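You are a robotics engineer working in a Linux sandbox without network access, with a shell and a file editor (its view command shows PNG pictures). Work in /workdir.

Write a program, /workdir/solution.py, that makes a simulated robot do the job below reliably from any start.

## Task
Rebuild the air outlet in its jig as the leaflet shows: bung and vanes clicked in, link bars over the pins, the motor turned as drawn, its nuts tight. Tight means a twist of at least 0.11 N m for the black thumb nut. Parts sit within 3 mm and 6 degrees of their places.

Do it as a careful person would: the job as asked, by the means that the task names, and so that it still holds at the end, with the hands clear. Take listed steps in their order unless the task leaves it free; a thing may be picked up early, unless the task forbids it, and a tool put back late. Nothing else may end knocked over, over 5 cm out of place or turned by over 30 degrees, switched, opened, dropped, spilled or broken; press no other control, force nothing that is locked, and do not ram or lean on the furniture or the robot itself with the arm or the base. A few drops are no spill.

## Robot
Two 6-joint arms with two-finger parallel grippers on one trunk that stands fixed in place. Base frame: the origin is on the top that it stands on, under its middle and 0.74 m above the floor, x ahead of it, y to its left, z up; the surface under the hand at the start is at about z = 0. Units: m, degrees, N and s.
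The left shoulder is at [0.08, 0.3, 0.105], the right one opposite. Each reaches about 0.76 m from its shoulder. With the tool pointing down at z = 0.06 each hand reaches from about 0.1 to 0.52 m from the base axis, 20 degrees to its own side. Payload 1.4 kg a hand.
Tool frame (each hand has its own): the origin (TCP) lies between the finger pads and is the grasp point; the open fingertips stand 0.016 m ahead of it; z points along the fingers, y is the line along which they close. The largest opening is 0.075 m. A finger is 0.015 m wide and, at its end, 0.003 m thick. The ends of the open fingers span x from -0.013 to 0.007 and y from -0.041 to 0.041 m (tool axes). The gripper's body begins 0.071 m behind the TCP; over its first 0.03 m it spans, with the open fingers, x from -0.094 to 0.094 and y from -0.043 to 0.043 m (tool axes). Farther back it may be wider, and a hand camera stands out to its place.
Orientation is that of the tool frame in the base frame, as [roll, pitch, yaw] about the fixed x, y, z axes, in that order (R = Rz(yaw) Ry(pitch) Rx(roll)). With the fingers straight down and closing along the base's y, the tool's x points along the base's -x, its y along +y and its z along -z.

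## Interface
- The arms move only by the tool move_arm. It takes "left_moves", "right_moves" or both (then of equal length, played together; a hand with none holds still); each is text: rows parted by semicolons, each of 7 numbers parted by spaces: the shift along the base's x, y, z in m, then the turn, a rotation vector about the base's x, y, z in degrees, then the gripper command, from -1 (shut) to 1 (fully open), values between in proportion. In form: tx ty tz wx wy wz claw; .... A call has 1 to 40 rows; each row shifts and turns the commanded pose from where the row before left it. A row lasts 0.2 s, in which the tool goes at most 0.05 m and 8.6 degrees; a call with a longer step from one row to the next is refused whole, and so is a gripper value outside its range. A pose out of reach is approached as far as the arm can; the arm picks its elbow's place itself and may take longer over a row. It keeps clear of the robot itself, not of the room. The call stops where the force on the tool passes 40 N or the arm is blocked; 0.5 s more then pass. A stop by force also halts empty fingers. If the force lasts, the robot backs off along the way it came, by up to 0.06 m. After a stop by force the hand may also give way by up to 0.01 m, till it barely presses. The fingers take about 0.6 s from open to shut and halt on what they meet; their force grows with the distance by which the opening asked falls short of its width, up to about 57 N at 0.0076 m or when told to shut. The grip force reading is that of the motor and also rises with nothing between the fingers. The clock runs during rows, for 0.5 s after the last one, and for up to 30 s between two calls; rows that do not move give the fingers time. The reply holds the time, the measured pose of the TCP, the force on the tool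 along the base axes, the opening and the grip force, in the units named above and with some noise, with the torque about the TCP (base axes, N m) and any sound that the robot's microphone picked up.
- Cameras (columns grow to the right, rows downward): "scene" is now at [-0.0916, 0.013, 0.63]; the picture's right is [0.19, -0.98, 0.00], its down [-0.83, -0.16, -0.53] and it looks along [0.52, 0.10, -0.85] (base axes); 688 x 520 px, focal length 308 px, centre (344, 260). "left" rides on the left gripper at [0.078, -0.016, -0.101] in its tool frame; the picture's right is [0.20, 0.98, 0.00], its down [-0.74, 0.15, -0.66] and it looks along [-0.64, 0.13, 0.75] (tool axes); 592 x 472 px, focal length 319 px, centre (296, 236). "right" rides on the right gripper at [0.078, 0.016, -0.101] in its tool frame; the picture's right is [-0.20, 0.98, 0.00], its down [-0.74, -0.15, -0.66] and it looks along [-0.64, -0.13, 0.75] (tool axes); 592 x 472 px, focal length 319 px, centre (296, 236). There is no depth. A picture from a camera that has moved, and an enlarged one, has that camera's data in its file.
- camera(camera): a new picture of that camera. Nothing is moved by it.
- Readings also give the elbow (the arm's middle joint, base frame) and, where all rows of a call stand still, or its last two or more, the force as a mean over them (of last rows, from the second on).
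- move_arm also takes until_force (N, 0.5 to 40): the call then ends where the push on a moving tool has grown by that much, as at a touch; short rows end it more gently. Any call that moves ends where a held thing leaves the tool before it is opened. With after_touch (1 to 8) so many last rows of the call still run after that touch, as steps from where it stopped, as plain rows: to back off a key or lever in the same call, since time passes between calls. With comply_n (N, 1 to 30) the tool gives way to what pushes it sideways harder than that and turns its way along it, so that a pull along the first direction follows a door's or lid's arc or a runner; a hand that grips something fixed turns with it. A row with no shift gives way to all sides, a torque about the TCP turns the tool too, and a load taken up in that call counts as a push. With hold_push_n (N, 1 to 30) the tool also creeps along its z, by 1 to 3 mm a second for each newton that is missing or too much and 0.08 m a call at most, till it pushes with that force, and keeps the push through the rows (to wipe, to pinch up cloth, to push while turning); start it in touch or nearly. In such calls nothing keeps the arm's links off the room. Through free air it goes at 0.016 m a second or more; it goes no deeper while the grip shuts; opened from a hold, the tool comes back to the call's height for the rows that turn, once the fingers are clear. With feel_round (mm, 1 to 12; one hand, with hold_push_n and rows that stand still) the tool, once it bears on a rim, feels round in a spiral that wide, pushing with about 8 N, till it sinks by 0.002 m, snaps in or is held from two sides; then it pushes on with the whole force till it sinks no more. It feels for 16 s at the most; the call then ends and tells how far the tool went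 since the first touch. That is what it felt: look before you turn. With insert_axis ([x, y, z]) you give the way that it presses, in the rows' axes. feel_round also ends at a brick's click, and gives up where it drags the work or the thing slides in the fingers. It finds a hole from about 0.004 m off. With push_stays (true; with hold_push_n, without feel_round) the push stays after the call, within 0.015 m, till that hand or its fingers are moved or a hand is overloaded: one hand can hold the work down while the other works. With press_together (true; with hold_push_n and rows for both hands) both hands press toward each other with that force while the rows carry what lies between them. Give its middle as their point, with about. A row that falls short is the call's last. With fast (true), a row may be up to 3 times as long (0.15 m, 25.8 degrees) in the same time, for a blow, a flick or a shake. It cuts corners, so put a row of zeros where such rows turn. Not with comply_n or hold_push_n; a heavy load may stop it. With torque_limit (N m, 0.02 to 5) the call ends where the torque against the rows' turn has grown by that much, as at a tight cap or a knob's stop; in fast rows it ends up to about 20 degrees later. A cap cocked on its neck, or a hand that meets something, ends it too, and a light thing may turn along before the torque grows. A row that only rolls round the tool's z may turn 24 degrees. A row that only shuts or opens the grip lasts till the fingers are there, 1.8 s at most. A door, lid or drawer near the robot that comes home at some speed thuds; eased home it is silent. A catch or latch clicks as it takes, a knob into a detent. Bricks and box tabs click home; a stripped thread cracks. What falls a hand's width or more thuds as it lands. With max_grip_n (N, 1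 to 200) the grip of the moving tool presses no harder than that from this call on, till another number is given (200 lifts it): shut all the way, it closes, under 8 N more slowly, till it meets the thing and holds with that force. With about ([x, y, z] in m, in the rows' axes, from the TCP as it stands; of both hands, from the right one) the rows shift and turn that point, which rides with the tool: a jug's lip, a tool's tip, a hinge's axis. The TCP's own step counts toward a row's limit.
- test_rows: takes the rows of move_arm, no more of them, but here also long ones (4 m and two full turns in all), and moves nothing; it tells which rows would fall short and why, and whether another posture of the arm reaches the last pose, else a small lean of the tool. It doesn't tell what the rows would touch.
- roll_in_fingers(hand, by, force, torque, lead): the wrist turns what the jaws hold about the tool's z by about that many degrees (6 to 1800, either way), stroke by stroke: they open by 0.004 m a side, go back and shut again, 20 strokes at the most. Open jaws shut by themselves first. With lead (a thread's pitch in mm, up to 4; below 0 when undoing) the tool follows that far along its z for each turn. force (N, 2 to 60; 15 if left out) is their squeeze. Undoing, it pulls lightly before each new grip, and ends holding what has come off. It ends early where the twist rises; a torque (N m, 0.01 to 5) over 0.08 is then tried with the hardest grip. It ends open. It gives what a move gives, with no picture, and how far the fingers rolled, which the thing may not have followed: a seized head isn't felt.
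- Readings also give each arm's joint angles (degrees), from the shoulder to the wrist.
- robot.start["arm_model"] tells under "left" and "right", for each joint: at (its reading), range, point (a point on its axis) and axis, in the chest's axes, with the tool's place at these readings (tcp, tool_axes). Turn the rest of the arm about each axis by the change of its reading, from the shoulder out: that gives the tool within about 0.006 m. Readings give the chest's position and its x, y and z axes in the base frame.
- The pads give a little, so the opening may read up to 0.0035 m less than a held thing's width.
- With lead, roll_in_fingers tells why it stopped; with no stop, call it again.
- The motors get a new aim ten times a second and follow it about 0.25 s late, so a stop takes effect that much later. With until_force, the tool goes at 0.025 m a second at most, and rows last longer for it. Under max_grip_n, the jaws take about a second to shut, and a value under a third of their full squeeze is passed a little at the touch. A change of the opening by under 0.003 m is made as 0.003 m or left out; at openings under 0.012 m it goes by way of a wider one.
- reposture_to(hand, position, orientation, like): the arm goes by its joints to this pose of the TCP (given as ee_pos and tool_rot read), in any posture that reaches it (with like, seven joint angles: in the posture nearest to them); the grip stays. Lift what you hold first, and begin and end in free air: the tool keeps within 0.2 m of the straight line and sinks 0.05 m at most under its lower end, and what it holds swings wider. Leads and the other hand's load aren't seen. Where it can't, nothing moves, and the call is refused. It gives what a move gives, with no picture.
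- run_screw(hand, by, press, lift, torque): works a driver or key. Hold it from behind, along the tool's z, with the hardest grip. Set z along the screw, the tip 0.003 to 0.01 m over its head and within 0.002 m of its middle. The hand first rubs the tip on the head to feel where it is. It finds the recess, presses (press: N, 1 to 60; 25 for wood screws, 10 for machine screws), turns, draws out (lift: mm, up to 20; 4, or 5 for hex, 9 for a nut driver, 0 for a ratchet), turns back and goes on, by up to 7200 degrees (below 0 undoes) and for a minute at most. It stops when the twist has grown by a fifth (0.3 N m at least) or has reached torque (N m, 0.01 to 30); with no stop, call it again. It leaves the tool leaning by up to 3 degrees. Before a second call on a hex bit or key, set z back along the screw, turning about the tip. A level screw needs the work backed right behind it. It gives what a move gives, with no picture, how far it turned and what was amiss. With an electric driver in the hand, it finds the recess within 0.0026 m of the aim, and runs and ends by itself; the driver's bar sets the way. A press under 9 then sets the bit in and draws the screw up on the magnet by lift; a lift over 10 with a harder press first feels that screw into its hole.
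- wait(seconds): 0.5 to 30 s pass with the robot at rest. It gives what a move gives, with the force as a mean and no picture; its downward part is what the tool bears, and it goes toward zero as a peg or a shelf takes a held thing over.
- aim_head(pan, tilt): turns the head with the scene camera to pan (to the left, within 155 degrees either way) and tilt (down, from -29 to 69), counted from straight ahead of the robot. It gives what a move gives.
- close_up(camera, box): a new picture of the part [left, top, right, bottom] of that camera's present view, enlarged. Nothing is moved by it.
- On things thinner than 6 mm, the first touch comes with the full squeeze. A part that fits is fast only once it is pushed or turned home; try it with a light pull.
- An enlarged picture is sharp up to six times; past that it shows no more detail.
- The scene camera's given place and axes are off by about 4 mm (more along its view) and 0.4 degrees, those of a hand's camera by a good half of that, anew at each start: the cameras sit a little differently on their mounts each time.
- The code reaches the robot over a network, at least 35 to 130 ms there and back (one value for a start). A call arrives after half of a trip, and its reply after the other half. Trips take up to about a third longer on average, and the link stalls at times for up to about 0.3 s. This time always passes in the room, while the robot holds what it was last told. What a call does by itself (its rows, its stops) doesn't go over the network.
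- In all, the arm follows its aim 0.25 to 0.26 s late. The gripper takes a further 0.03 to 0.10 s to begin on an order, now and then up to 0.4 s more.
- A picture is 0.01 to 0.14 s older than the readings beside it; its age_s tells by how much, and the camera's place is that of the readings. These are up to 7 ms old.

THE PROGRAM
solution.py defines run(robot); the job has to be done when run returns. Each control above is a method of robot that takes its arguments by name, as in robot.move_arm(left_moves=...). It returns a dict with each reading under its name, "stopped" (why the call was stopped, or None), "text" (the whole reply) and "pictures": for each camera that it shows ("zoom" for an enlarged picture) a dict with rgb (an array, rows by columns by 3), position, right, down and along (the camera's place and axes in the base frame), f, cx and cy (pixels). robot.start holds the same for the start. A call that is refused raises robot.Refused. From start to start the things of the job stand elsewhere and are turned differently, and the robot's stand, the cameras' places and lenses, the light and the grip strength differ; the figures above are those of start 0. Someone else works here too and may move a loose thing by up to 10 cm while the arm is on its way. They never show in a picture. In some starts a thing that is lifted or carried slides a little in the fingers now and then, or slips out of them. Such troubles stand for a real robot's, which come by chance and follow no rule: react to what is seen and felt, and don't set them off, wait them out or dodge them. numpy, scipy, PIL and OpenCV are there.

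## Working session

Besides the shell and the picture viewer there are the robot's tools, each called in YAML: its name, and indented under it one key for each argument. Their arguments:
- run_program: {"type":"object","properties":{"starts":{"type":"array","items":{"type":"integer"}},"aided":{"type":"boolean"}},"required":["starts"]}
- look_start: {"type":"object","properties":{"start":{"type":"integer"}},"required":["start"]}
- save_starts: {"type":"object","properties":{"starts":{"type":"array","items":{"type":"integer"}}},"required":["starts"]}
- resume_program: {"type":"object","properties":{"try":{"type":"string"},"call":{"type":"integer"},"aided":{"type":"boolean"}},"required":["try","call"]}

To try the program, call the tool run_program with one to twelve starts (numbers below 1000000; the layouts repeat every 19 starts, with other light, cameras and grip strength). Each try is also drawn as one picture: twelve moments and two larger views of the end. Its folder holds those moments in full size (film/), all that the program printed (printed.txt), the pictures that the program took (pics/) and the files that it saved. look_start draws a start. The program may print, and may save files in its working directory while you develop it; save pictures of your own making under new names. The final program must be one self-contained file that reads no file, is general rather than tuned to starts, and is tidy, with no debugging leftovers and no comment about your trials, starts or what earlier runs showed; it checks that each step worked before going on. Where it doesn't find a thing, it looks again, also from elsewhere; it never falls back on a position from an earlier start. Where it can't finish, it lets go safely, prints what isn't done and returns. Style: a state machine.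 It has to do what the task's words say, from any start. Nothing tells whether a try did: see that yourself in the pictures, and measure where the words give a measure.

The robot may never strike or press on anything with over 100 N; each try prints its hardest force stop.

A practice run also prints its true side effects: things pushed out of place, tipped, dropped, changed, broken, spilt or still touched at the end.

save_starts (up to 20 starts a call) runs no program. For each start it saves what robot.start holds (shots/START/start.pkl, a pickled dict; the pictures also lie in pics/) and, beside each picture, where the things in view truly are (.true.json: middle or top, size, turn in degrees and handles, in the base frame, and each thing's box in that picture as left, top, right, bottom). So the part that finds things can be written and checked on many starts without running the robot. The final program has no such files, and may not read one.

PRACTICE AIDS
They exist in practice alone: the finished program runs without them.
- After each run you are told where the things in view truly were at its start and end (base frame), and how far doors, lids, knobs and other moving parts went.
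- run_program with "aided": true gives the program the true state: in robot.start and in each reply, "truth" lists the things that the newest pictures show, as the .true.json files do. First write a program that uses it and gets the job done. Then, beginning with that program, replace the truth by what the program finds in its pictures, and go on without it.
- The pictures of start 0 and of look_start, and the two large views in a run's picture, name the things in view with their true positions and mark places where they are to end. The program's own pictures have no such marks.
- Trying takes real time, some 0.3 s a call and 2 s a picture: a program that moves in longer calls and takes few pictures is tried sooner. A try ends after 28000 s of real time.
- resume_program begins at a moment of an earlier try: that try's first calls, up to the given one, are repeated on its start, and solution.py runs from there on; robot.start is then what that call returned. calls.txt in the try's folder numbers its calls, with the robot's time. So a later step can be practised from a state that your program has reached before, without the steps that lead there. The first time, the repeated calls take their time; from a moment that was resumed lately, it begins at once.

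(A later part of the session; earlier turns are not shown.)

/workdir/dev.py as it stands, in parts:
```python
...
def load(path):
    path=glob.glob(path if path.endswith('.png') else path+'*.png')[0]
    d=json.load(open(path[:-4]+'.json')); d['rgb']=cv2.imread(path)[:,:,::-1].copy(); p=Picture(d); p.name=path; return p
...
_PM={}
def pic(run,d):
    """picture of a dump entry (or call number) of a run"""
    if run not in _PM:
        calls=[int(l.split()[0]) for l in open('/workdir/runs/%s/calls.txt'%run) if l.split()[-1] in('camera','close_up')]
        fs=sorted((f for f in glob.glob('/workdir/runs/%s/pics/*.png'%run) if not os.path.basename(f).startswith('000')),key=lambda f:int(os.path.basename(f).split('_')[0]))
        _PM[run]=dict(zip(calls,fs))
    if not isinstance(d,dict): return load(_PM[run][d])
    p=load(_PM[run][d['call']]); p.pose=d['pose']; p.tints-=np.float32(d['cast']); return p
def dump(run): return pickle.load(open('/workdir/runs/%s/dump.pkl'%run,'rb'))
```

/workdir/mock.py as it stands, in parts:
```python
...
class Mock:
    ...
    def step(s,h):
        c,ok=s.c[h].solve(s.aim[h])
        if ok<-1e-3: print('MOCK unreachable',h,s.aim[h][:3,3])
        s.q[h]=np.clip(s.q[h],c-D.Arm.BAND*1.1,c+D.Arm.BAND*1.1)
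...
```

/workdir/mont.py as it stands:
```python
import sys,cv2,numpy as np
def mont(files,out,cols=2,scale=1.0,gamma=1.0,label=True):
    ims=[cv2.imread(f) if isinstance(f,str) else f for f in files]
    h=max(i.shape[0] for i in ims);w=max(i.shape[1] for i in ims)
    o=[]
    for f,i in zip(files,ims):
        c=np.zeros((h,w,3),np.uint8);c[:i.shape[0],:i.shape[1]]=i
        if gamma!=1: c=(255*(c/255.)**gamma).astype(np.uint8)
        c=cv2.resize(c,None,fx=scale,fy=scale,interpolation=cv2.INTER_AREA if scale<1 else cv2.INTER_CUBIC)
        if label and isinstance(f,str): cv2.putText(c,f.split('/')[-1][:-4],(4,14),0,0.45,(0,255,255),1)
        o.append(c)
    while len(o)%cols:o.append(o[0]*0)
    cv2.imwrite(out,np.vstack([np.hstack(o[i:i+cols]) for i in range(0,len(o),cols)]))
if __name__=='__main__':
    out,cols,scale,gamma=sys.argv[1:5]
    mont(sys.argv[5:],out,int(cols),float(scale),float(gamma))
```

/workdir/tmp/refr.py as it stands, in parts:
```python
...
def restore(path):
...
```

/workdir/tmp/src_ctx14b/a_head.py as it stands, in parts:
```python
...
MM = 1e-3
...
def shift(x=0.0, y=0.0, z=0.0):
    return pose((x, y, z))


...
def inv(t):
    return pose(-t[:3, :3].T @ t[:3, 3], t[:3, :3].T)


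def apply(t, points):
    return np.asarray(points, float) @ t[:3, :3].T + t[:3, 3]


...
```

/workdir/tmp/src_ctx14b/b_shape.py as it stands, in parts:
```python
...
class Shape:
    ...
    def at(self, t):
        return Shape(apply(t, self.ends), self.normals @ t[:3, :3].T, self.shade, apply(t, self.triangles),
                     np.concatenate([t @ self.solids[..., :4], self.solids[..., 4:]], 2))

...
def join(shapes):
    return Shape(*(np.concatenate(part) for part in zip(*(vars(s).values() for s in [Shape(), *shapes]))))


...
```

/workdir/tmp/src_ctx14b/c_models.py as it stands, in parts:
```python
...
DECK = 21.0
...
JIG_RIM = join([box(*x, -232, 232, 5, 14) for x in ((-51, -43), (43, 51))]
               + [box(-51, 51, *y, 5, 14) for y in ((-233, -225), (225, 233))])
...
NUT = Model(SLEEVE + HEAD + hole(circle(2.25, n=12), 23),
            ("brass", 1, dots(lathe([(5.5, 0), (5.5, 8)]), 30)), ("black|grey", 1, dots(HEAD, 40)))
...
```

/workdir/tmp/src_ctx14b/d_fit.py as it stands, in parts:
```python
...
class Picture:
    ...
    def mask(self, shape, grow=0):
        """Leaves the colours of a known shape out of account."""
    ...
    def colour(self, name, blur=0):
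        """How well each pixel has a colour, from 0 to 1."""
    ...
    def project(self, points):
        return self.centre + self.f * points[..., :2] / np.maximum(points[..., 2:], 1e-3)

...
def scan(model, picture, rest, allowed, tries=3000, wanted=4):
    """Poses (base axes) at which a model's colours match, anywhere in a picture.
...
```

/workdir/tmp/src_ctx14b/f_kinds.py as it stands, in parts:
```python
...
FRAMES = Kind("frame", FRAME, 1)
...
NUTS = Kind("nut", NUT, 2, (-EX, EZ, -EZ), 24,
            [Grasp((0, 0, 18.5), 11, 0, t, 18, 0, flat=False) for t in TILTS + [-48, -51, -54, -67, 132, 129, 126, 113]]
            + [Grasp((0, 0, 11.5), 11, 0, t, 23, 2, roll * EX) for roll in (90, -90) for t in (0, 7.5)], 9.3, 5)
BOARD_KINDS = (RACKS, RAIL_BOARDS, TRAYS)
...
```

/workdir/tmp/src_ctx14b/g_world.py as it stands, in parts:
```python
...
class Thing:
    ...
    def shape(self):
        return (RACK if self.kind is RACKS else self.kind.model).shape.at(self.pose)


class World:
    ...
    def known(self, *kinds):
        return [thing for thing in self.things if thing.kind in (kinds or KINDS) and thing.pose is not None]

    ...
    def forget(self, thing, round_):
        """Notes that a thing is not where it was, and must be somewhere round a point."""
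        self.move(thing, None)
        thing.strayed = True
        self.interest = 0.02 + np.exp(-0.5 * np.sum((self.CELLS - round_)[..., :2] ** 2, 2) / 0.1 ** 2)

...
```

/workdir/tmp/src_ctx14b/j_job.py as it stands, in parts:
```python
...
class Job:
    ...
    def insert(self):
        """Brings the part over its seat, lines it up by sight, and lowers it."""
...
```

```bash
cd /workdir; R=runs/036_start70; python3 mont.py tmp/m.png 3 1 1 $R/n088.jpg $R/n089.jpg $R/n090.jpg $R/n092.jpg $R/n093.jpg $R/n094.jpg $R/n095.jpg $R/n098.jpg $R/n114.jpg;  n=$(grep -n " 527 nut 1 pick" $R/log.txt | head -1 | cut -d: -f1); sed -n "$n,+32p" $R/log.txt | cut -c1-150; n=$(grep -n "nut 2 plan" $R/log.txt | head -1 | cut -d: -f1); sed -n "$n,+32p" $R/log.txt | cut -c1-150
```

```text
 527 nut 1 pick t1110 real1334 right F[ 0.  -3.   0.9] gap 36.4
 531    fit nut OK sup 0.91 n101 col 0.44 sh 1.00 at [ 160.5 -562.8   17. ] yaw -31 up 0.02 moved [ 7.8 -3.  -0.5 -0.9  1.2 -0.7] n143
 531 nut 1 plan t1121 real1341 right F[ 0.7 -0.4  1.7] gap 36.4
 531   move right final w18 cost 1.9 to [ 352.2 -266.4   25.9] lean 39>51
 531 nut 1 pick t1121 real1341 right F[ 0.7 -0.4  1.7] gap 36.4
 534    fit nut OK sup 0.86 n95 col 0.45 sh 1.00 at [ 164.1 -561.8   16. ] yaw -146 up -0.02 moved [-0.7  1.1 -3.6  0.5 -1.3 -0.9] n144
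 535       steer [0.6 0.4 0.1] F[-0.2  0.3  1.2] gap 36.4
 536    fit nut OK sup 0.73 n115 col 0.46 sh 1.00 at [ 160.3 -561.6   16.5] yaw -5 up 0.02 moved [ 0.3  0.1  3.8 -0.3  1.1 -0.1] n145
 537       steer [-0.9 -0.1  0.2] F[-1.7  0.1  1.8] gap 36.4
 539    !! None stopped in row 7 (right hand): the arm was blocked; the commanded pose is now the measured one
 540   SETBACK Stopped('stopped in row 7 (right hand): the arm was blocked; the commanded pose is now the measured one')
 540 nut 1 recover t1133 real1350 right off [-179.9 -296.6   10.4] [-91.1 -51.6  90.2] F[ 0.6 -0.6  0.1] gap 16.3
 540 nut 1 plan t1133 real1350 right off [-179.9 -296.6   10.4] [-91.1 -51.6  90.2] F[ 0.6 -0.6  0.1] gap 16.3
 540   move right final w18 cost 0.6 to [ 352.2 -266.4   25.9] lean 39>51
 540 nut 1 insert t1133 real1350 right off [-179.9 -296.6   10.4] [-91.1 -51.6  90.2] F[ 0.6 -0.6  0.1] gap 16.3
 543    frame True 0.87 n210 m0.82 tcp moved [ 0.4  1.  -0.4] [ 0.4  0.2 -0.2] 
 543    held 0.93/0.28 0.91/0.29 0.91/0.29 shift [-0.2  0.1  0.5] [-0.3  1.2 -0. ] n146
 544       steer [ 0.7 -0.9  2.4] off [ 1.  -1.  15.7] [-0.4 -0.6 -0.1] F[-0.4 -1.9  0.5] gap 16.3
 545    frame True 0.85 n177 m0.79 tcp moved [-0.9  0.3 -1.5] [-0.   0.2  0.1] n147
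 545    held 0.98/0.31 0.98/0.31 shift [-0.1 -0.1  0.1] [-0.  -0.2 -0. ] n148
 546       steer [-1.1 -0.2 -1.1] off [-1.3 -0.3  0.9] [-0.1  0.4 -0.1] F[-1.  -3.1  2.5] gap 16.3
 547       press 4 off [-0.4 -1.5 -0.8] [-0.6  0.2 -0.3] F[-0.8 -1.2  6.3] gap 16.3
 547 nut 1 press t1152 real1371 right off [-0.4 -1.5 -0.8] [-0.6  0.2 -0.3] F[-0.8 -1.2  6.3] gap 16.3
 548       press 0 off [-0.9 -0.9  0.4] [-0.3  0.4 -0.2] F[-1.7  0.2  1.1] gap 16.3
 548 nut 1 release t1153 real1373 right off [-0.9 -0.9  0.4] [-0.3  0.4 -0.2] F[-1.7  0.2  1.1] gap 16.3
 550       steer [-0.2 -0.2 -2.2] F[ 0.2  2.2 -0.9] gap 36.4
 550 nut 1 plan t1156 real1375 right F[ 0.2  2.2 -0.9] gap 36.4
 550 nut 1 check t1156 real1375 right F[ 0.2  2.2 -0.9] gap 36.4
 551    frame True 0.70 n87 m0.66 tcp moved [-1.2  2.7 -0.1] [0.3 0.2 0.4] n149
 551    fit nut OK sup 0.79 n116 col 0.47 sh 0.98 at [ 352.3 -266.    35.7] yaw -121 up 1.00 moved [-0.1 -0.1 -1.7  0.4 -1.6 -0.7] n150
 551 nut 1 reach_nut t1156 real1377 right F[ 0.2  2.2 -0.9] gap 36.4
 555    frame True 0.95 n131 m0.95 tcp moved [ 1.2 -0.1  0.6] [ 0.1 -0.3 -0.1] 
 556       steer [-3.8 -1.1 -0.3] F[ 0.  -0.5  2.4] gap 42.4
 619 nut 2 plan t1391 real1645 right F[ 0.1  0.9 -2.3] gap 41.7
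 619   move right relay w18 cost 4.1 to [160.   71.5   8.9] lean 0>0
 619 nut 2 pick t1391 real1650 right F[ 0.1  0.9 -2.3] gap 41.7
 622    fit nut OK sup 0.93 n111 col 0.69 sh 1.00 at [ 252.5 -464.2    7.4] yaw 108 up -0.05 moved [-1.   0.4 -6.9 -0.3 -2.7  1. ] n152
 623       steer [-0.   1.  -0.9] F[ 1.  -0.1  1.3] gap 35.7
 624    fit nut OK sup 0.89 n151 col 0.65 sh 1.00 at [ 251.6 -462.9    8.3] yaw 134 up -0.04 moved [ 1.4  0.   1.6 -0.1 -2.4 -0.2] n153
 625       steer [ 0.7 -0.8  0.8] F[-0.8  0.2  0.6] gap 35.7
 627       steer [ 1.6 -1.  -1.5] off [ 100.1 -544.8   18. ] [   0.1   -0.5 -141.9] F[-0.1 -0.3 -2. ] gap 16.8
 627 nut 2 set_down t1412 real1666 right off [ 100.1 -544.8   18. ] [   0.1   -0.5 -141.9] F[-0.1 -0.3 -2. ] gap 16.8
 630    frame False 0.00 n0 m0.00 tcp moved [0. 0. 0.] [0. 0. 0.] n154
 630    held 0.95/0.55 0.96/0.54 0.96/0.54 shift [0.3 0.4 0.7] [-0.1 -2.6 -0. ] n155
 631       steer [-0.5  0.6  1.4] off [-0.5  0.7  1.5] [ 0.2 -0.   0.1] F[ 0.3 -4.5  0.3] gap 16.8
 632       press 3 off [-0.5  0.8  0.5] [ 0.2 -0.   0.1] F[0.  0.3 6.3] gap 16.8
 632 nut 2 release t1430 real1687 right off [-0.5  0.8  0.5] [ 0.2 -0.   0.1] F[0.  0.3 6.3] gap 16.8
 634       steer [ 0.8  2.2 -4.6] F[-0.1  0.7 -2.8] gap 35.8
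 634 nut 2 plan t1433 real1689 right F[-0.1  0.7 -2.8] gap 35.8
 634   move right final w18 cost 1.5 to [ 298.2 -266.3   25.9] lean 36>54
 634 nut 2 pick t1433 real1689 right F[-0.1  0.7 -2.8] gap 35.8
 637    fit nut OK sup 0.83 n97 col 0.55 sh 1.00 at [159.7  61.1   8.8] yaw -102 up -0.03 moved [ 0.3  0.4 -1.1  0.6 -2.   0.4] n156
 638       steer [-0.5 -1.3 -3.1] F[0.1 0.4 2.2] gap 35.8
 639    fit nut OK sup 0.67 n112 col 0.46 sh 1.00 at [157.4  58.7   9.9] yaw 80 up 0.00 moved [ 1.   2.4  2.4  0.2  0.3 -0.1] n157
 640       steer [-0.2  1.   0.4] F[ 0.2 -2.7 -0.5] gap 35.8
 642    !! None stopped in row 7 (right hand): the arm was blocked; the commanded pose is now the measured one
 643   SETBACK Stopped('stopped in row 7 (right hand): the arm was blocked; the commanded pose is now the measured one')
 643 nut 2 recover t1447 real1700 right off [-140.7  336.     2.6] [  29.3  110.3 -109.5] F[-0.6 -0.1  0.6] gap 16.3
 643 nut 2 plan t1447 real1700 right off [-140.7  336.     2.6] [  29.3  110.3 -109.5] F[-0.6 -0.1  0.6] gap 16.3
 643   move right final w18 cost 0.1 to [ 298.2 -266.3   25.9] lean 36>54
 643 nut 2 insert t1447 real1700 right off [-140.7  336.     2.6] [  29.3  110.3 -109.5] F[-0.6 -0.1  0.6] gap 16.3
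 646    frame True 0.94 n146 m0.77 tcp moved [-0.9  5.   2. ] [ 0.9 -0.1  0.5] 
 646    held 0.98/0.38 1.00/0.39 1.00/0.39 shift [-0.1  0.1 -0.4] [-0.3  1.  -0. ] n158
 647       steer [ 0.7 -1.1  1.6] off [ 0.9 -1.4 14.9] [-0.6 -0.4 -0. ] F[ 1.4 -1.5  0.6] gap 16.3
 648    frame True 0.86 n103 m0.70 tcp moved [-2.2  1.5 -2.2] [0.1 0.6 0.3] 
 648    held 0.97/0.32 1.00/0.33 shift [ 0.  -0.  -0.2] [-0.  -0.1 -0. ] n159
```

View /workdir/tmp/m.png

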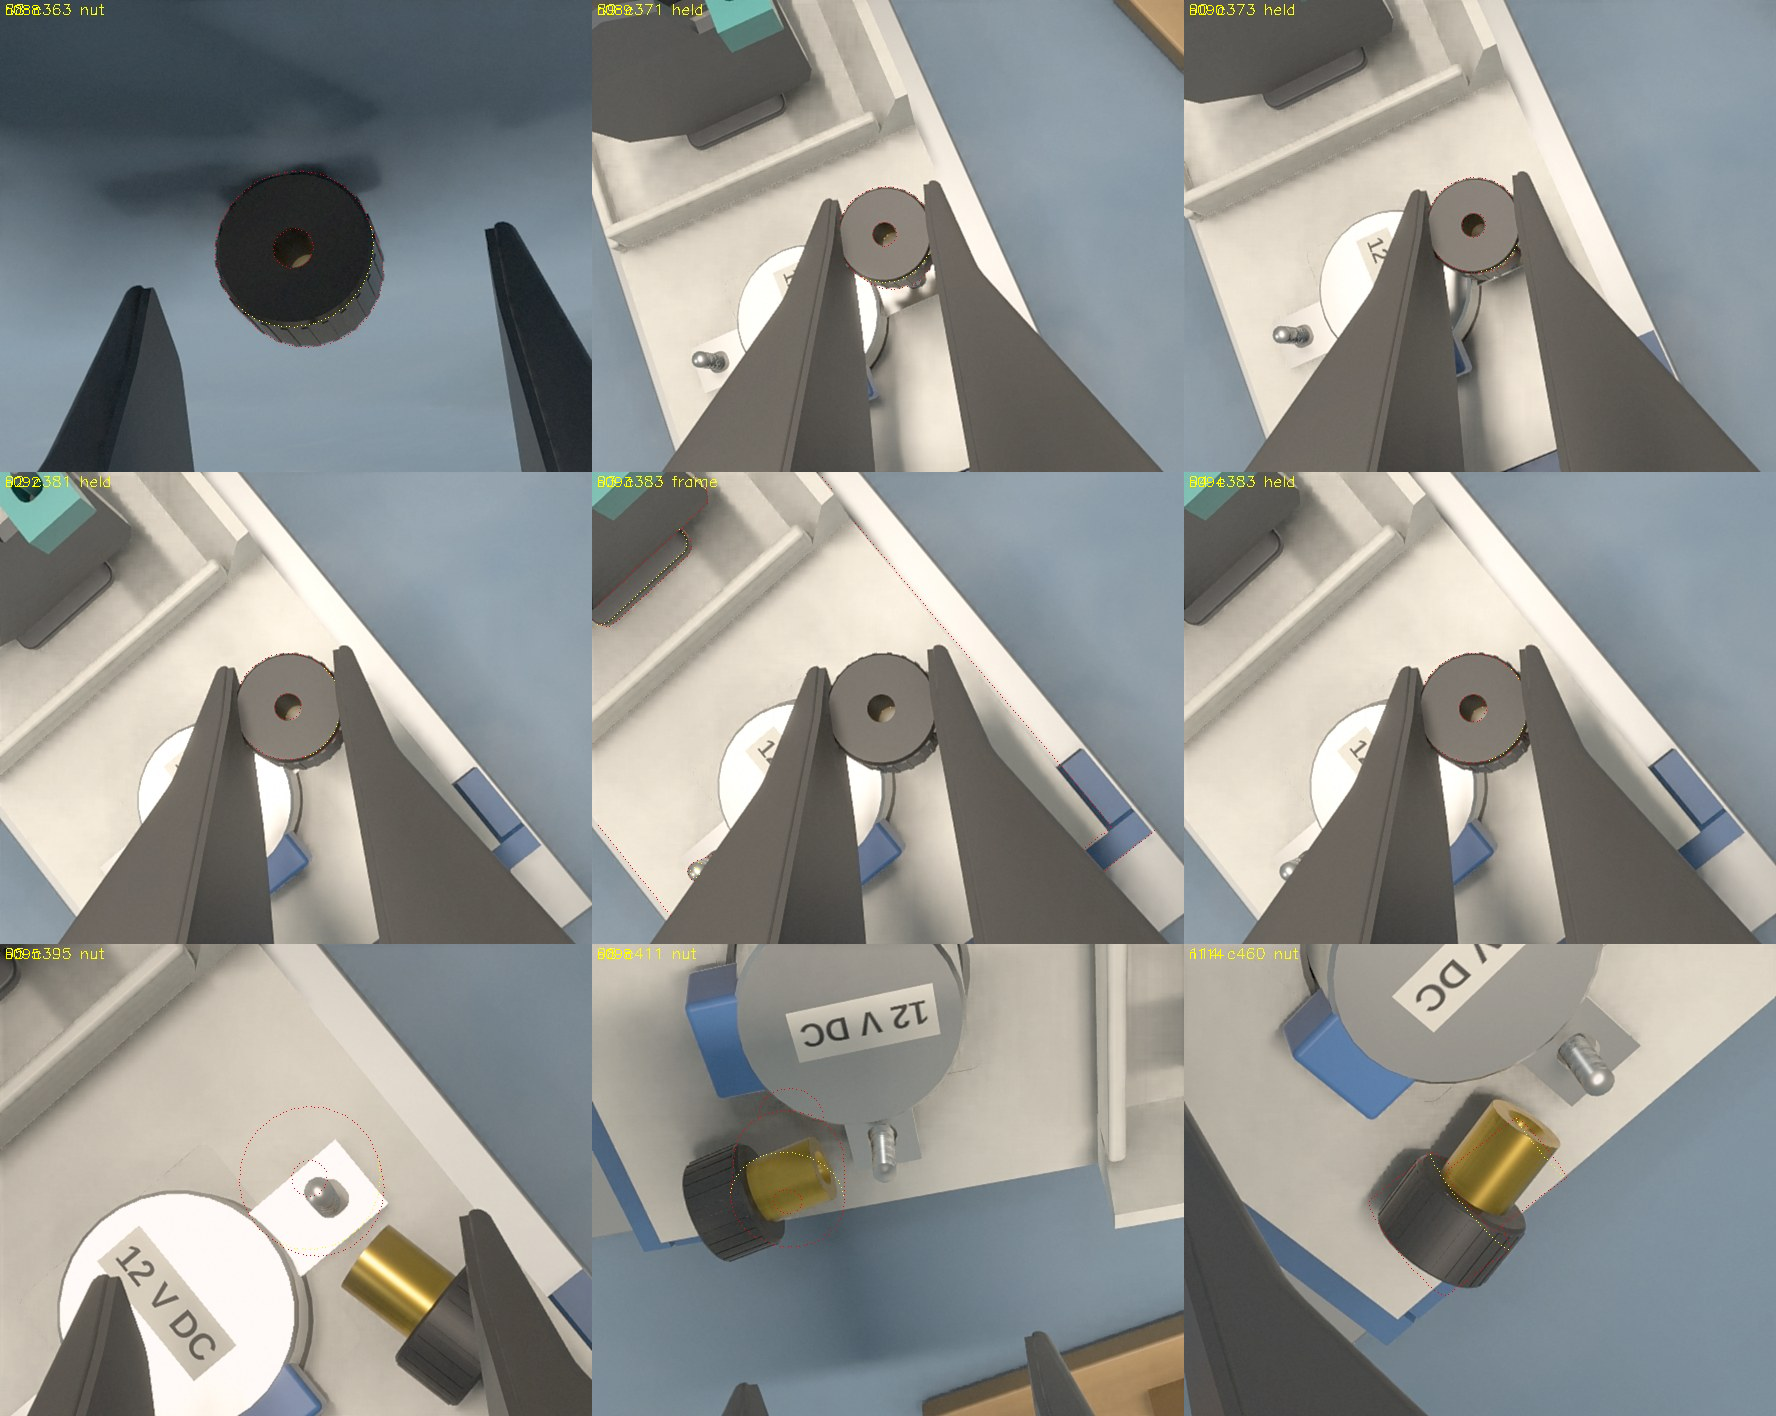

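```bash
cd /workdir; R=runs/036_start70; awk '$1>=411 && $1<=428' $R/log.txt | cut -c1-150; echo; grep -n "frame True" $R/log.txt | awk '{m=$7; sub("m","",m); if(m<0.88) print}' | cut -c1-110 | head -50; grep WORLD $R/log.txt | cut -c1-80
```

```text
 411    fit nut NO sup 0.15 n22 col 0.36 sh 0.95 at [ 344.2 -280.5   34.4] yaw 0 up 1.00 moved [ -7.5 -14.   -3.    0.4  -2.5   0.6] n098
 411 nut 1 find t772 real1024 right F[0.5 0.3 0.7] gap 36.0
 412    frame True 0.94 n301 m0.94 tcp moved [ 0.3 -0.5  0.7] [-0.1 -0.1 -0.2] 
 412   survey right [ 240.9 -251.4  177.4] walls [ 800. -700.  520.] lost ['nut']
 414    frame True 0.92 n291 m0.90 tcp moved [-0.6  1.7  1.2] [ 0.3 -0.1  0.2] 
 414   survey right [211.7 -63.5 238.8] walls [ 800. -700.  520.] lost ['nut']
 416    frame True 0.90 n196 m0.87 tcp moved [0.  1.5 0.5] [ 0.4 -0.1 -0. ] 
 416   survey right [ 195.8 -322.8  236.3] walls [ 800. -700.  520.] lost ['nut']
 418    frame False 0.00 n0 m0.00 tcp moved [0. 0. 0.] [0. 0. 0.] n099
 418   survey right [ 364.4 -343.1  234.7] walls [ 800. -700.  520.] lost ['nut']
 421    frame True 0.97 n139 m0.93 tcp moved [-1.9  0.9 -2.6] [-0.4  0.1  0.2] 
 421   survey right [169.8   4.  269.3] walls [ 800. -700.  520.] lost ['nut']
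 423    frame False 0.00 n0 m0.00 tcp moved [0. 0. 0.] [0. 0. 0.] n100
 423   survey right [ 309.7 -415.9  267.9] walls [ 800. -700.  520.] lost ['nut']
 425    frame True 0.89 n197 m0.69 tcp moved [-4.8  2.7 -0.8] [0.4 1.1 0.2] 
 425   survey right [ 228.7 -220.   229. ] walls [ 800. -700.  520.] lost ['nut']
 426   survey scene [  32.2 -276.8 1111.7] walls [ 800. -700.  520.] lost ['nut']
 428    frame True 0.88 n241 m0.78 tcp moved [-3.2  0.4  0.8] [0.2 0.5 0.5] 
 428   survey right [  36.8 -198.8  234.4] walls [ 800. -700.  520.] lost ['nut']

120:  98    frame True 0.92 n352 m0.85 tcp moved [ 1.2 -0.1  0.4] [ 0.1  0.5 -0. ] 
218: 172    frame True 0.93 n260 m0.82 tcp moved [ 0.4  1.4 -0.6] [0.2 0.2 0.1] 
280: 218    frame True 0.97 n319 m0.73 tcp moved [ 0.2 -0.7 -1.7] [ 0.1  0.3 -0.3] 
417: 333    frame True 0.80 n269 m0.73 tcp moved [ 1.5 -0.  -0.4] [-0.6 -0.1 -0.2] n078
420: 335    frame True 0.89 n294 m0.76 tcp moved [ 0.3  1.3 -1.1] [-0.1  0.1 -0. ] 
432: 343    frame True 0.84 n304 m0.80 tcp moved [ 0.4  0.4 -0.4] [-0.2 -0.1  0.1] n081
461: 371    frame True 0.89 n219 m0.86 tcp moved [0.1 1.7 0.7] [ 0.3 -0.5  0. ] 
464: 373    frame True 0.91 n186 m0.66 tcp moved [-1.1 -1.1 -2.9] [-0.3  0.4  0. ] 
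478: 381    frame True 0.78 n173 m0.74 tcp moved [ 0.1  0.8 -1.4] [0.1 0.  0. ] n091
483: 384    frame True 0.88 n272 m0.74 tcp moved [-0.3 -1.2  0.7] [ 0.  -0.1 -0.1] 
499: 396    frame True 0.86 n254 m0.76 tcp moved [-0.1  0.8 -0.2] [ 0. -0.  0.] 
523: 416    frame True 0.90 n196 m0.87 tcp moved [0.  1.5 0.5] [ 0.4 -0.1 -0. ] 
531: 425    frame True 0.89 n197 m0.69 tcp moved [-4.8  2.7 -0.8] [0.4 1.1 0.2] 
534: 428    frame True 0.88 n241 m0.78 tcp moved [-3.2  0.4  0.8] [0.2 0.5 0.5] 
556: 449    frame True 0.85 n228 m0.85 tcp moved [-1.4  0.6 -0.3] [ 0.1  0.1 -0.1] 
591: 479    frame True 0.94 n312 m0.85 tcp moved [-3.7  0.7 -0.7] [-0.1  0.6  0.5] 
657: 543    frame True 0.87 n210 m0.82 tcp moved [ 0.4  1.  -0.4] [ 0.4  0.2 -0.2] 
660: 545    frame True 0.85 n177 m0.79 tcp moved [-0.9  0.3 -1.5] [-0.   0.2  0.1] n147
670: 551    frame True 0.70 n87 m0.66 tcp moved [-1.2  2.7 -0.1] [0.3 0.2 0.4] n149
724: 619    frame True 0.90 n252 m0.86 tcp moved [-0.  -0.2 -0.4] [0.2 0.  0.1] 
755: 646    frame True 0.94 n146 m0.77 tcp moved [-0.9  5.   2. ] [ 0.9 -0.1  0.5] 
758: 648    frame True 0.86 n103 m0.70 tcp moved [-2.2  1.5 -2.2] [0.1 0.6 0.3] 
  37 WORLD frame (array([325.7, -88.4,  19.5]), 0)
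  37 WORLD leaflet (array([630. ,  12.4, 130.1]), 4)
  37 WORLD vane board (array([459.1, 131.9,  38. ]), -10)
  37 WORLD vane board (array([ 458.6, -185.7,   38. ]), 15)
  37 WORLD link board (array([330.4, 290.5,   8.5]), -2)
  37 WORLD motor board (array([ 349.3, -464.2,    9.9]), 0)
  37 WORLD link bar (array([305.2, 291.2,  21. ]), 178)
  37 WORLD link bar (array([355.5, 290. ,  21. ]), 179)
  37 WORLD motor (array([ 565.3, -477.4,   11. ]), -131)
  37 WORLD bung (array([ 339.1, -456.4,   21. ]), 37)
  37 WORLD nut (array([ 247.8, -459.1,    8.9]), 128)
  37 WORLD nut (array([ 244.3, -359.2,    8.9]), 64)
```

```bash
cd /workdir; cat > tmp/c70.py <<'E'
import sys; sys.path.insert(0,'/workdir/tmp'); sys.argv=['x']
from refr import *
np.set_printoptions(precision=2,suppress=True,linewidth=200)
run='036_start70'; j=restore('runs/%s/snap0408.z'%run); w=j.world; t=j.step.thing; w.forget(t,t.middle)
ims=[]
for d in dump(run):
    if d['what']=='survey' and d['call'] in (412,414,416,425,426,428):
        pic(run,d['call']); p=load(dev._PM[run][d['call']]); p.tints-=np.float32(d['cast']); p.pose=d['pose']
        p.covered=np.unpackbits(d['covered'])[:p.covered.size].reshape(p.covered.shape).copy()
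        grounds=(*BOARD_KINDS,FRAMES)
        others=[o.shape() for o in w.known() if o.kind not in grounds]+[JIG_RIM.at(o.pose) for o in w.known(FRAMES)]
        c0=p.covered.copy(); p.mask(join(others).at(inv(p.pose)),4*MM)
        rests=[shift(z=h*MM)@r for r in NUTS.rests for h in (0,DECK)]
        f=sorted([h for r in rests for h in scan(NUT,p,r,w.inside)],key=lambda h:-h[0])[:3]
        print(d['call'],[(round(s,2),apply(g,NUTS.middle)*1000) for s,g in f])
        u,v=p.project(apply(inv(p.pose),[0.354,-0.289,0.028])).astype(int)
        im=p.rgb[:,:,::-1].copy(); a=im.copy(); a[p.covered>0]//=3
        b=np.dstack([p.colour('brass')*255]*3).astype(np.uint8)
        ims.append(np.vstack([cv2.resize(np.pad(x,((60,60),(60,60),(0,0)))[v:v+120,u:u+120],(300,300),interpolation=0) for x in (im,a,b)]))
cv2.imwrite('tmp/m.png',np.hstack(ims))
E
python3 tmp/c70.py; sed -n 1,135p src/d_fit.py
```

```text
412 [(np.float64(0.35), array([ 395.11, -521.35,   11.5 ])), (np.float64(0.35), array([ 479.71, -236.09,    8.91])), (np.float64(0.35), array([ 446.94, -238.13,   32.5 ]))]
414 [(np.float64(0.41), array([ 484.4 , -240.79,    8.91])), (np.float64(0.36), array([ 464.68, -223.12,   29.91])), (np.float64(0.35), array([ 456.78, -220.13,   29.91]))]
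416 [(np.float64(0.39), array([ 457.03, -126.86,    8.91])), (np.float64(0.38), array([ 433.48, -145.62,   29.91])), (np.float64(0.37), array([ 475.83, -188.26,    8.91]))]
425 []
426 [(np.float64(0.44), array([ 365.49, -290.34,    8.91])), (np.float64(0.42), array([ 358.18, -294.54,   32.5 ])), (np.float64(0.41), array([ 356.34, -294.29,   29.91]))]
428 [(np.float64(0.4), array([ 409.05, -200.18,   32.5 ])), (np.float64(0.4), array([ 450.76, -204.21,   11.5 ])), (np.float64(0.39), array([ 408.73, -203.74,   32.5 ]))]

# ------------------------------------------------------------------ pictures, fitting

# The ranges of lightness, blueness and greenness (logarithms) that make up each colour.
TABLE_TINT = (0.0, 0.42, 0.03)
COLOURS = {
    "table": ((-1.2, 0.25, -0.1), (0.7, 0.75, 0.15)),
    "white": ((0.1, -0.3, -0.1), (3.0, 0.22, 0.12)),
    "metal": ((-1.3, -0.35, -0.1), (3.0, 0.3, 0.12)),
    "hollow": ((-5.0, -0.4, -0.2), (0.05, 0.6, 0.2)),
    "black": ((-5.0, -0.45, -0.2), (-0.7, 0.6, 0.2)),
    "grey": ((-1.2, -0.2, -0.08), (0.0, 0.2, 0.08)),
    "wood": ((-2.2, -1.2, -0.07), (0.9, -0.35, 0.25)),
    "brass": ((-2.0, -3.0, 0.22), (1.2, -0.6, 1.5)),
    "red": ((-2.5, -3.0, -2.0), (1.0, -0.5, -0.22)),
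    "teal": ((-1.6, 0.45, 0.25), (1.0, 2.0, 1.0)),
    "blue": ((-1.6, 0.75, -0.15), (0.8, 2.0, 0.2))}
UNSEEN = 0.35


class Picture:
    """A camera's picture.  Points are given in the camera's axes: right, down, along."""

    def __init__(self, data):
        self.rgb = np.asarray(data["rgb"])
        self.f = float(data["f"])
        self.centre = np.array([data["cx"], data["cy"]], float) - 0.5
        self.size = np.array(self.rgb.shape[1::-1])
        self.pose = pose(data["position"], square(np.transpose([data[k] for k in ("right", "down", "along")])))
        self.smooth = cv2.GaussianBlur(self.rgb.astype(np.float32), (0, 0), 0.7)
        r, g, b = np.log(self.smooth + 4).transpose(2, 0, 1)
        self.tints = np.stack([(r + g + b) / 3, b - r, g - (r + b) / 2], 2)
        self.cover = Shape()
        self.covered, self.blind = np.zeros((2,) + self.rgb.shape[:2], np.uint8)
        self.maps = {}

    def cast(self):
        """How the table's tint in this picture differs from its usual one."""
        light, blue, green = tints = self.tints[::3, ::3].reshape(-1, 3).T
        table = (blue > 0.25) & (blue < 0.8) & (abs(green) < 0.15) & (light > 3.7)
        return np.median(tints[:, table], 1) - TABLE_TINT if table.sum() > 200 else np.array([4.4, 0, 0])

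    def mask(self, shape, grow=0):
        """Leaves the colours of a known shape out of account."""
        for triangle in shape.triangles[(shape.triangles[..., 2] > 0.01).all(1)]:
            corners = np.clip(self.project(triangle), -9e3, 9e3).astype(np.int32)
            cv2.fillConvexPoly(self.covered, corners, 1)
            if grow:
                cv2.polylines(self.covered, [corners], True, 1, 1 + int(2 * grow * self.f / triangle[:, 2].max()))
        self.maps = {key: image for key, image in self.maps.items() if key == "edges"}

    def hide(self, shape):
        """Notes something that stands in the view."""
        self.cover += shape.mute()
        self.mask(shape)

    def hide_balls(self, middles, radii):
        """Notes balls (base axes) that stand in front of all else."""
        for middle, r in zip(apply(inv(self.pose), middles), radii):
            if middle[2] > 1.3 * r:
                way = unit(middle)
                across = unit(np.cross(way, EY + 0.01))
                ring = middle + circle(r, n=12) @ np.array([across, np.cross(way, across)])
                cv2.fillConvexPoly(self.blind, np.clip(self.project(ring), -9e3, 9e3).astype(np.int32), 1)
        self.covered |= self.blind

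    def colour(self, name, blur=0):
        """How well each pixel has a colour, from 0 to 1."""
        if (name, blur) not in self.maps:
            if blur:
                image = cv2.GaussianBlur(self.colour(name), (0, 0), blur)
            elif "|" in name:
                image = np.max([self.colour(part) for part in name.split("|")], 0)
            else:
                low, high = np.array(COLOURS[name], np.float32)
                inside = np.minimum(self.tints - low, high - self.tints) / np.float32((0.25, 0.12, 0.08))
                image = np.where(self.covered, np.float32(UNSEEN), np.clip(inside + 0.5, 0, 1).prod(2))
            self.maps[name, blur] = image
        return self.maps[name, blur]

    def edges(self):
        """For eight directions across an edge, each pixel's distance from the nearest such edge."""
        if "edges" not in self.maps:
            light = self.smooth.mean(2, keepdims=True)
            image = cv2.GaussianBlur(light + 1.7 * (self.smooth - light), (0, 0), 0.8)
            gx, gy = (cv2.Sobel(image, -1, *way) / (6.4 + 0.16 * light) for way in ((1, 0), (0, 1)))
            xx, xy, yy = ((a * b).mean(2) for a, b in ((gx, gx), (gx, gy), (gy, gy)))
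            angle = np.arctan2(2 * xy, xx - yy) / 2
            size = np.sqrt(np.hypot(2 * xy, xx - yy))
            size = 100 * np.minimum(size / max(0.35, 2.2 * np.median(size[::4, ::4])), 300)
            found = cv2.Canny((size * np.cos(angle)).astype(np.int16), (size * np.sin(angle)).astype(np.int16),
                              100, 200, L2gradient=True) > 0
            apart = [np.abs((angle * 8 / np.pi - k + 4) % 8 - 4) for k in range(8)]
            self.maps["edges"] = np.array([cv2.distanceTransform(np.uint8(~found | (a > 1.1)), cv2.DIST_L2, 3)
                                           for a in apart])
        return self.maps["edges"]

    def near_edges(self, pixels, across, blur):
        """How near pixels lie to edges that run across given directions, from 0 to 1."""
        u, v = np.clip(pixels + 0.5, 0, self.size - 1).astype(int).transpose(2, 0, 1)
        way = np.round(np.arctan2(across[..., 1], across[..., 0]) * 8 / np.pi).astype(int) % 8
        return 1 / (1 + np.square(self.edges()[way, v, u] / blur))

    def project(self, points):
        return self.centre + self.f * points[..., :2] / np.maximum(points[..., 2:], 1e-3)

    def ray(self, pixels):
        xy = (np.asarray(pixels, float) - self.centre) / self.f
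        return np.concatenate([xy, np.ones_like(xy[..., :1])], -1)

    def shows(self, pixels, margin=0):
        return np.all((pixels >= margin) & (pixels <= self.size - 1 - margin), -1)

    def sees(self, points, obstacles):
        """Which points are in the picture with nothing in front of them."""
        pixels = self.project(points)
        u, v = np.clip(pixels, 0, self.size - 1).astype(int).T
        return (self.shows(pixels) & (self.blind[v, u] == 0)
                & ~hidden(points, (self.cover + (obstacles or Shape())).triangles))

    def sample(self, pixels, image=None):
        grid = np.ascontiguousarray(pixels, np.float32).reshape(len(pixels), -1, 2)
        out = cv2.remap(self.smooth if image is None else image, grid, None, cv2.INTER_LINEAR,
                        borderMode=cv2.BORDER_REPLICATE)
        return out.reshape(pixels.shape[:-1] + (-1,))


def hidden(points, triangles, slack=0.35 * MM):
    """Which points lie behind one of the triangles, all in camera axes."""
    a, b, c = triangles.transpose(1, 0, 2)
    normal = np.cross(b - a, c - a)
    depth = np.sum(normal * a, 1)
    front = depth < 0
    a, b, c, normal, depth = a[front], b[front], c[front], normal[front], depth[front]
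    inside = points @ normal.T - depth < -slack * np.linalg.norm(normal, axis=1)Traceback (most recent call last):
  File "/workdir/tmp/c70.py", line 19, in <module>
    ims.append(np.vstack([cv2.resize(np.pad(x,((60,60),(60,60),(0,0)))[v:v+120,u:u+120],(300,300),interpolation=0) for x in (im,a,b)]))
                          ~~~~~~~~~~^^^^^^^^^^^^^^^^^^^^^^^^^^^^^^^^^^^^^^^^^^^^^^^^^^^^^^^^^^^^^^^^^^^^^^^^^^^^^^
cv2.error: OpenCV(4.12.0) /io/opencv/modules/imgproc/src/resize.cpp:4208: error: (-215:Assertion failed) !ssize.empty() in function 'resize'
```

View /workdir/tmp/m.png

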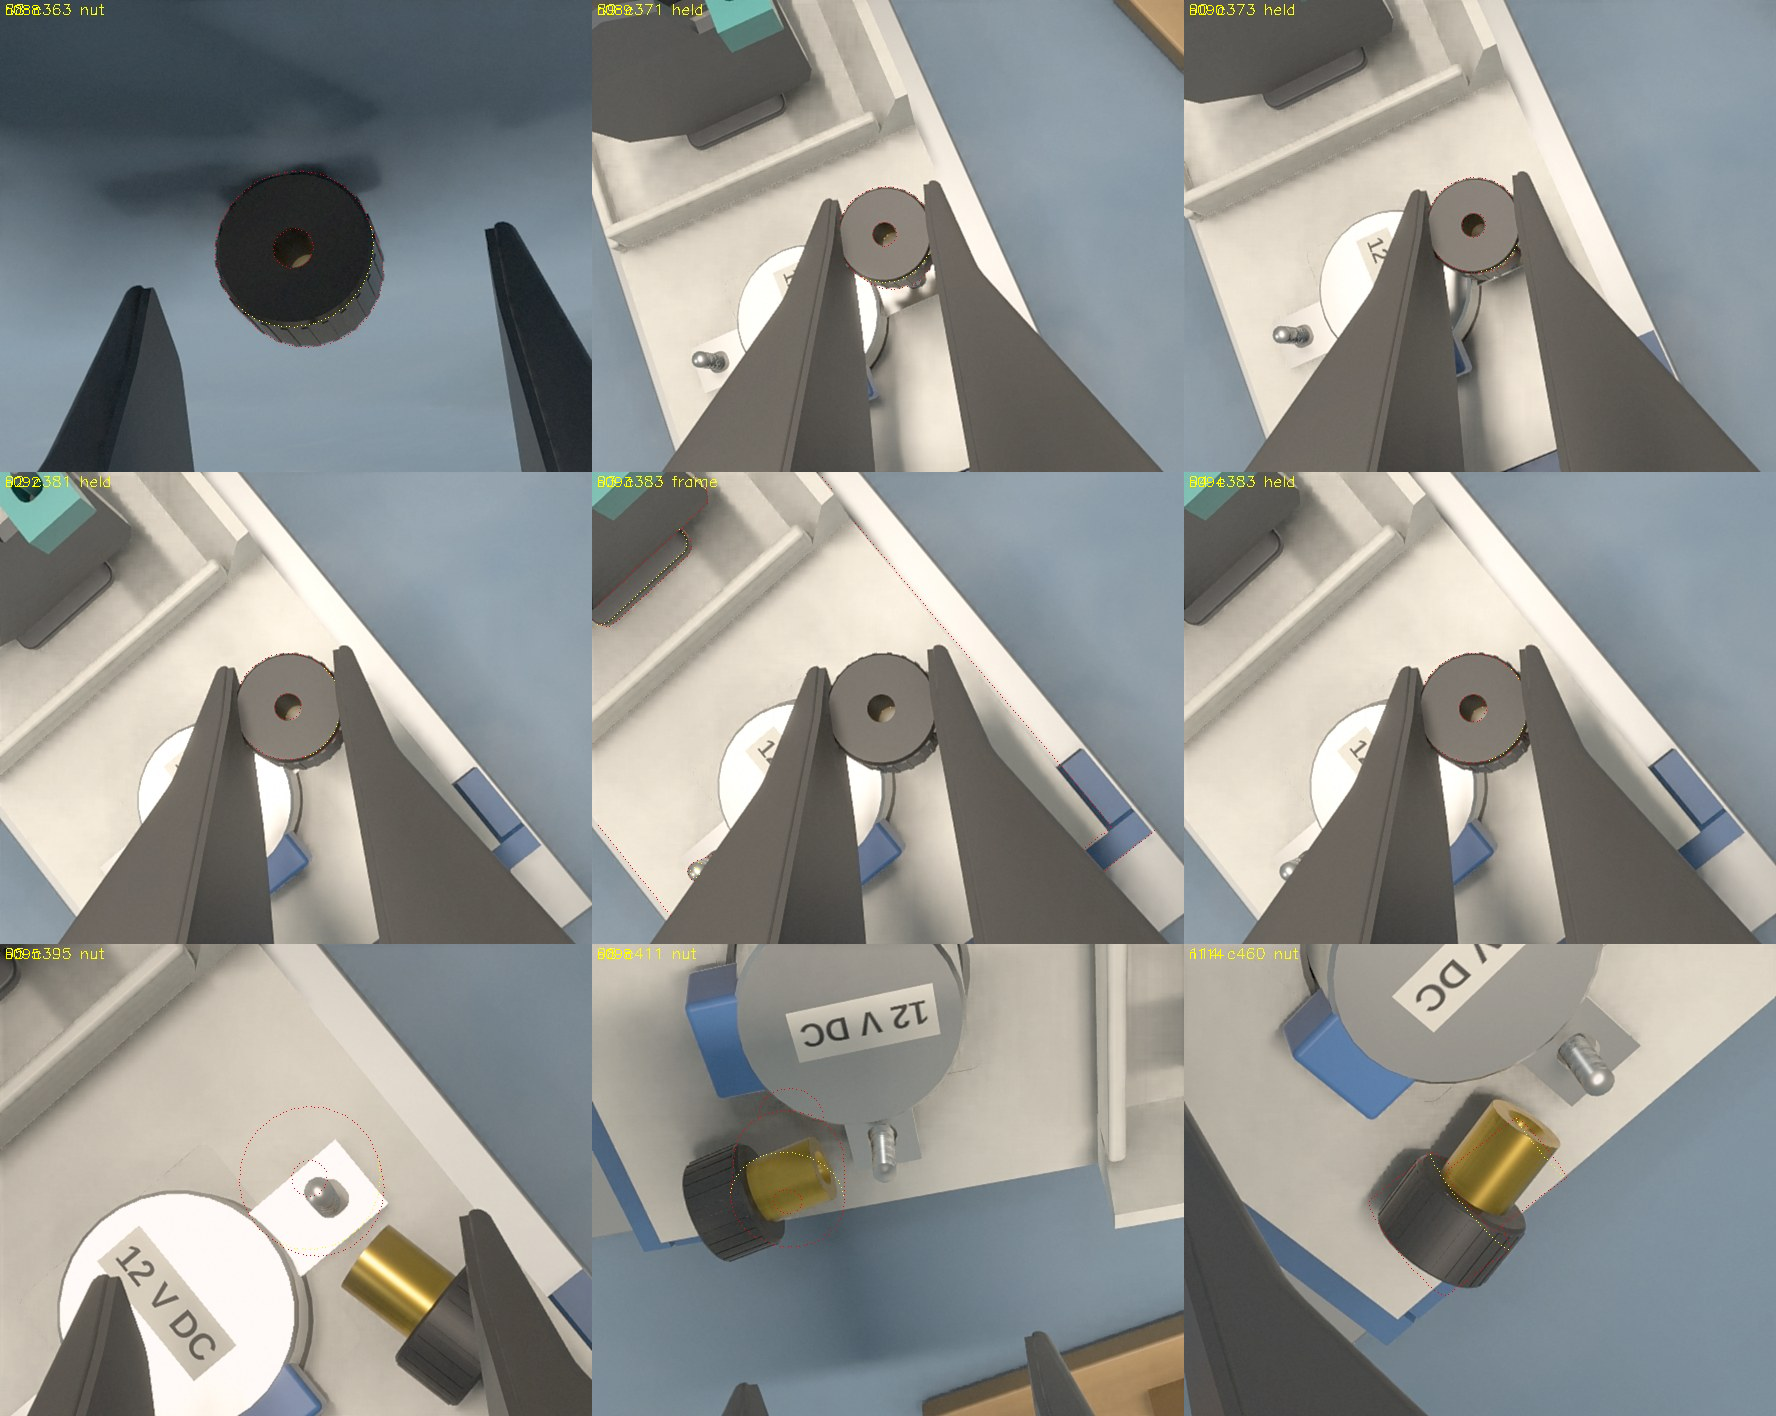

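```bash
cd /workdir; sed -i 's/(412,414,416,425,426,428)/(412,414,416,426)/; s/for x in (im,a,b)/for x in (im,a)/' tmp/c70.py; python3 tmp/c70.py >/dev/null
```

```text
(no output)
```

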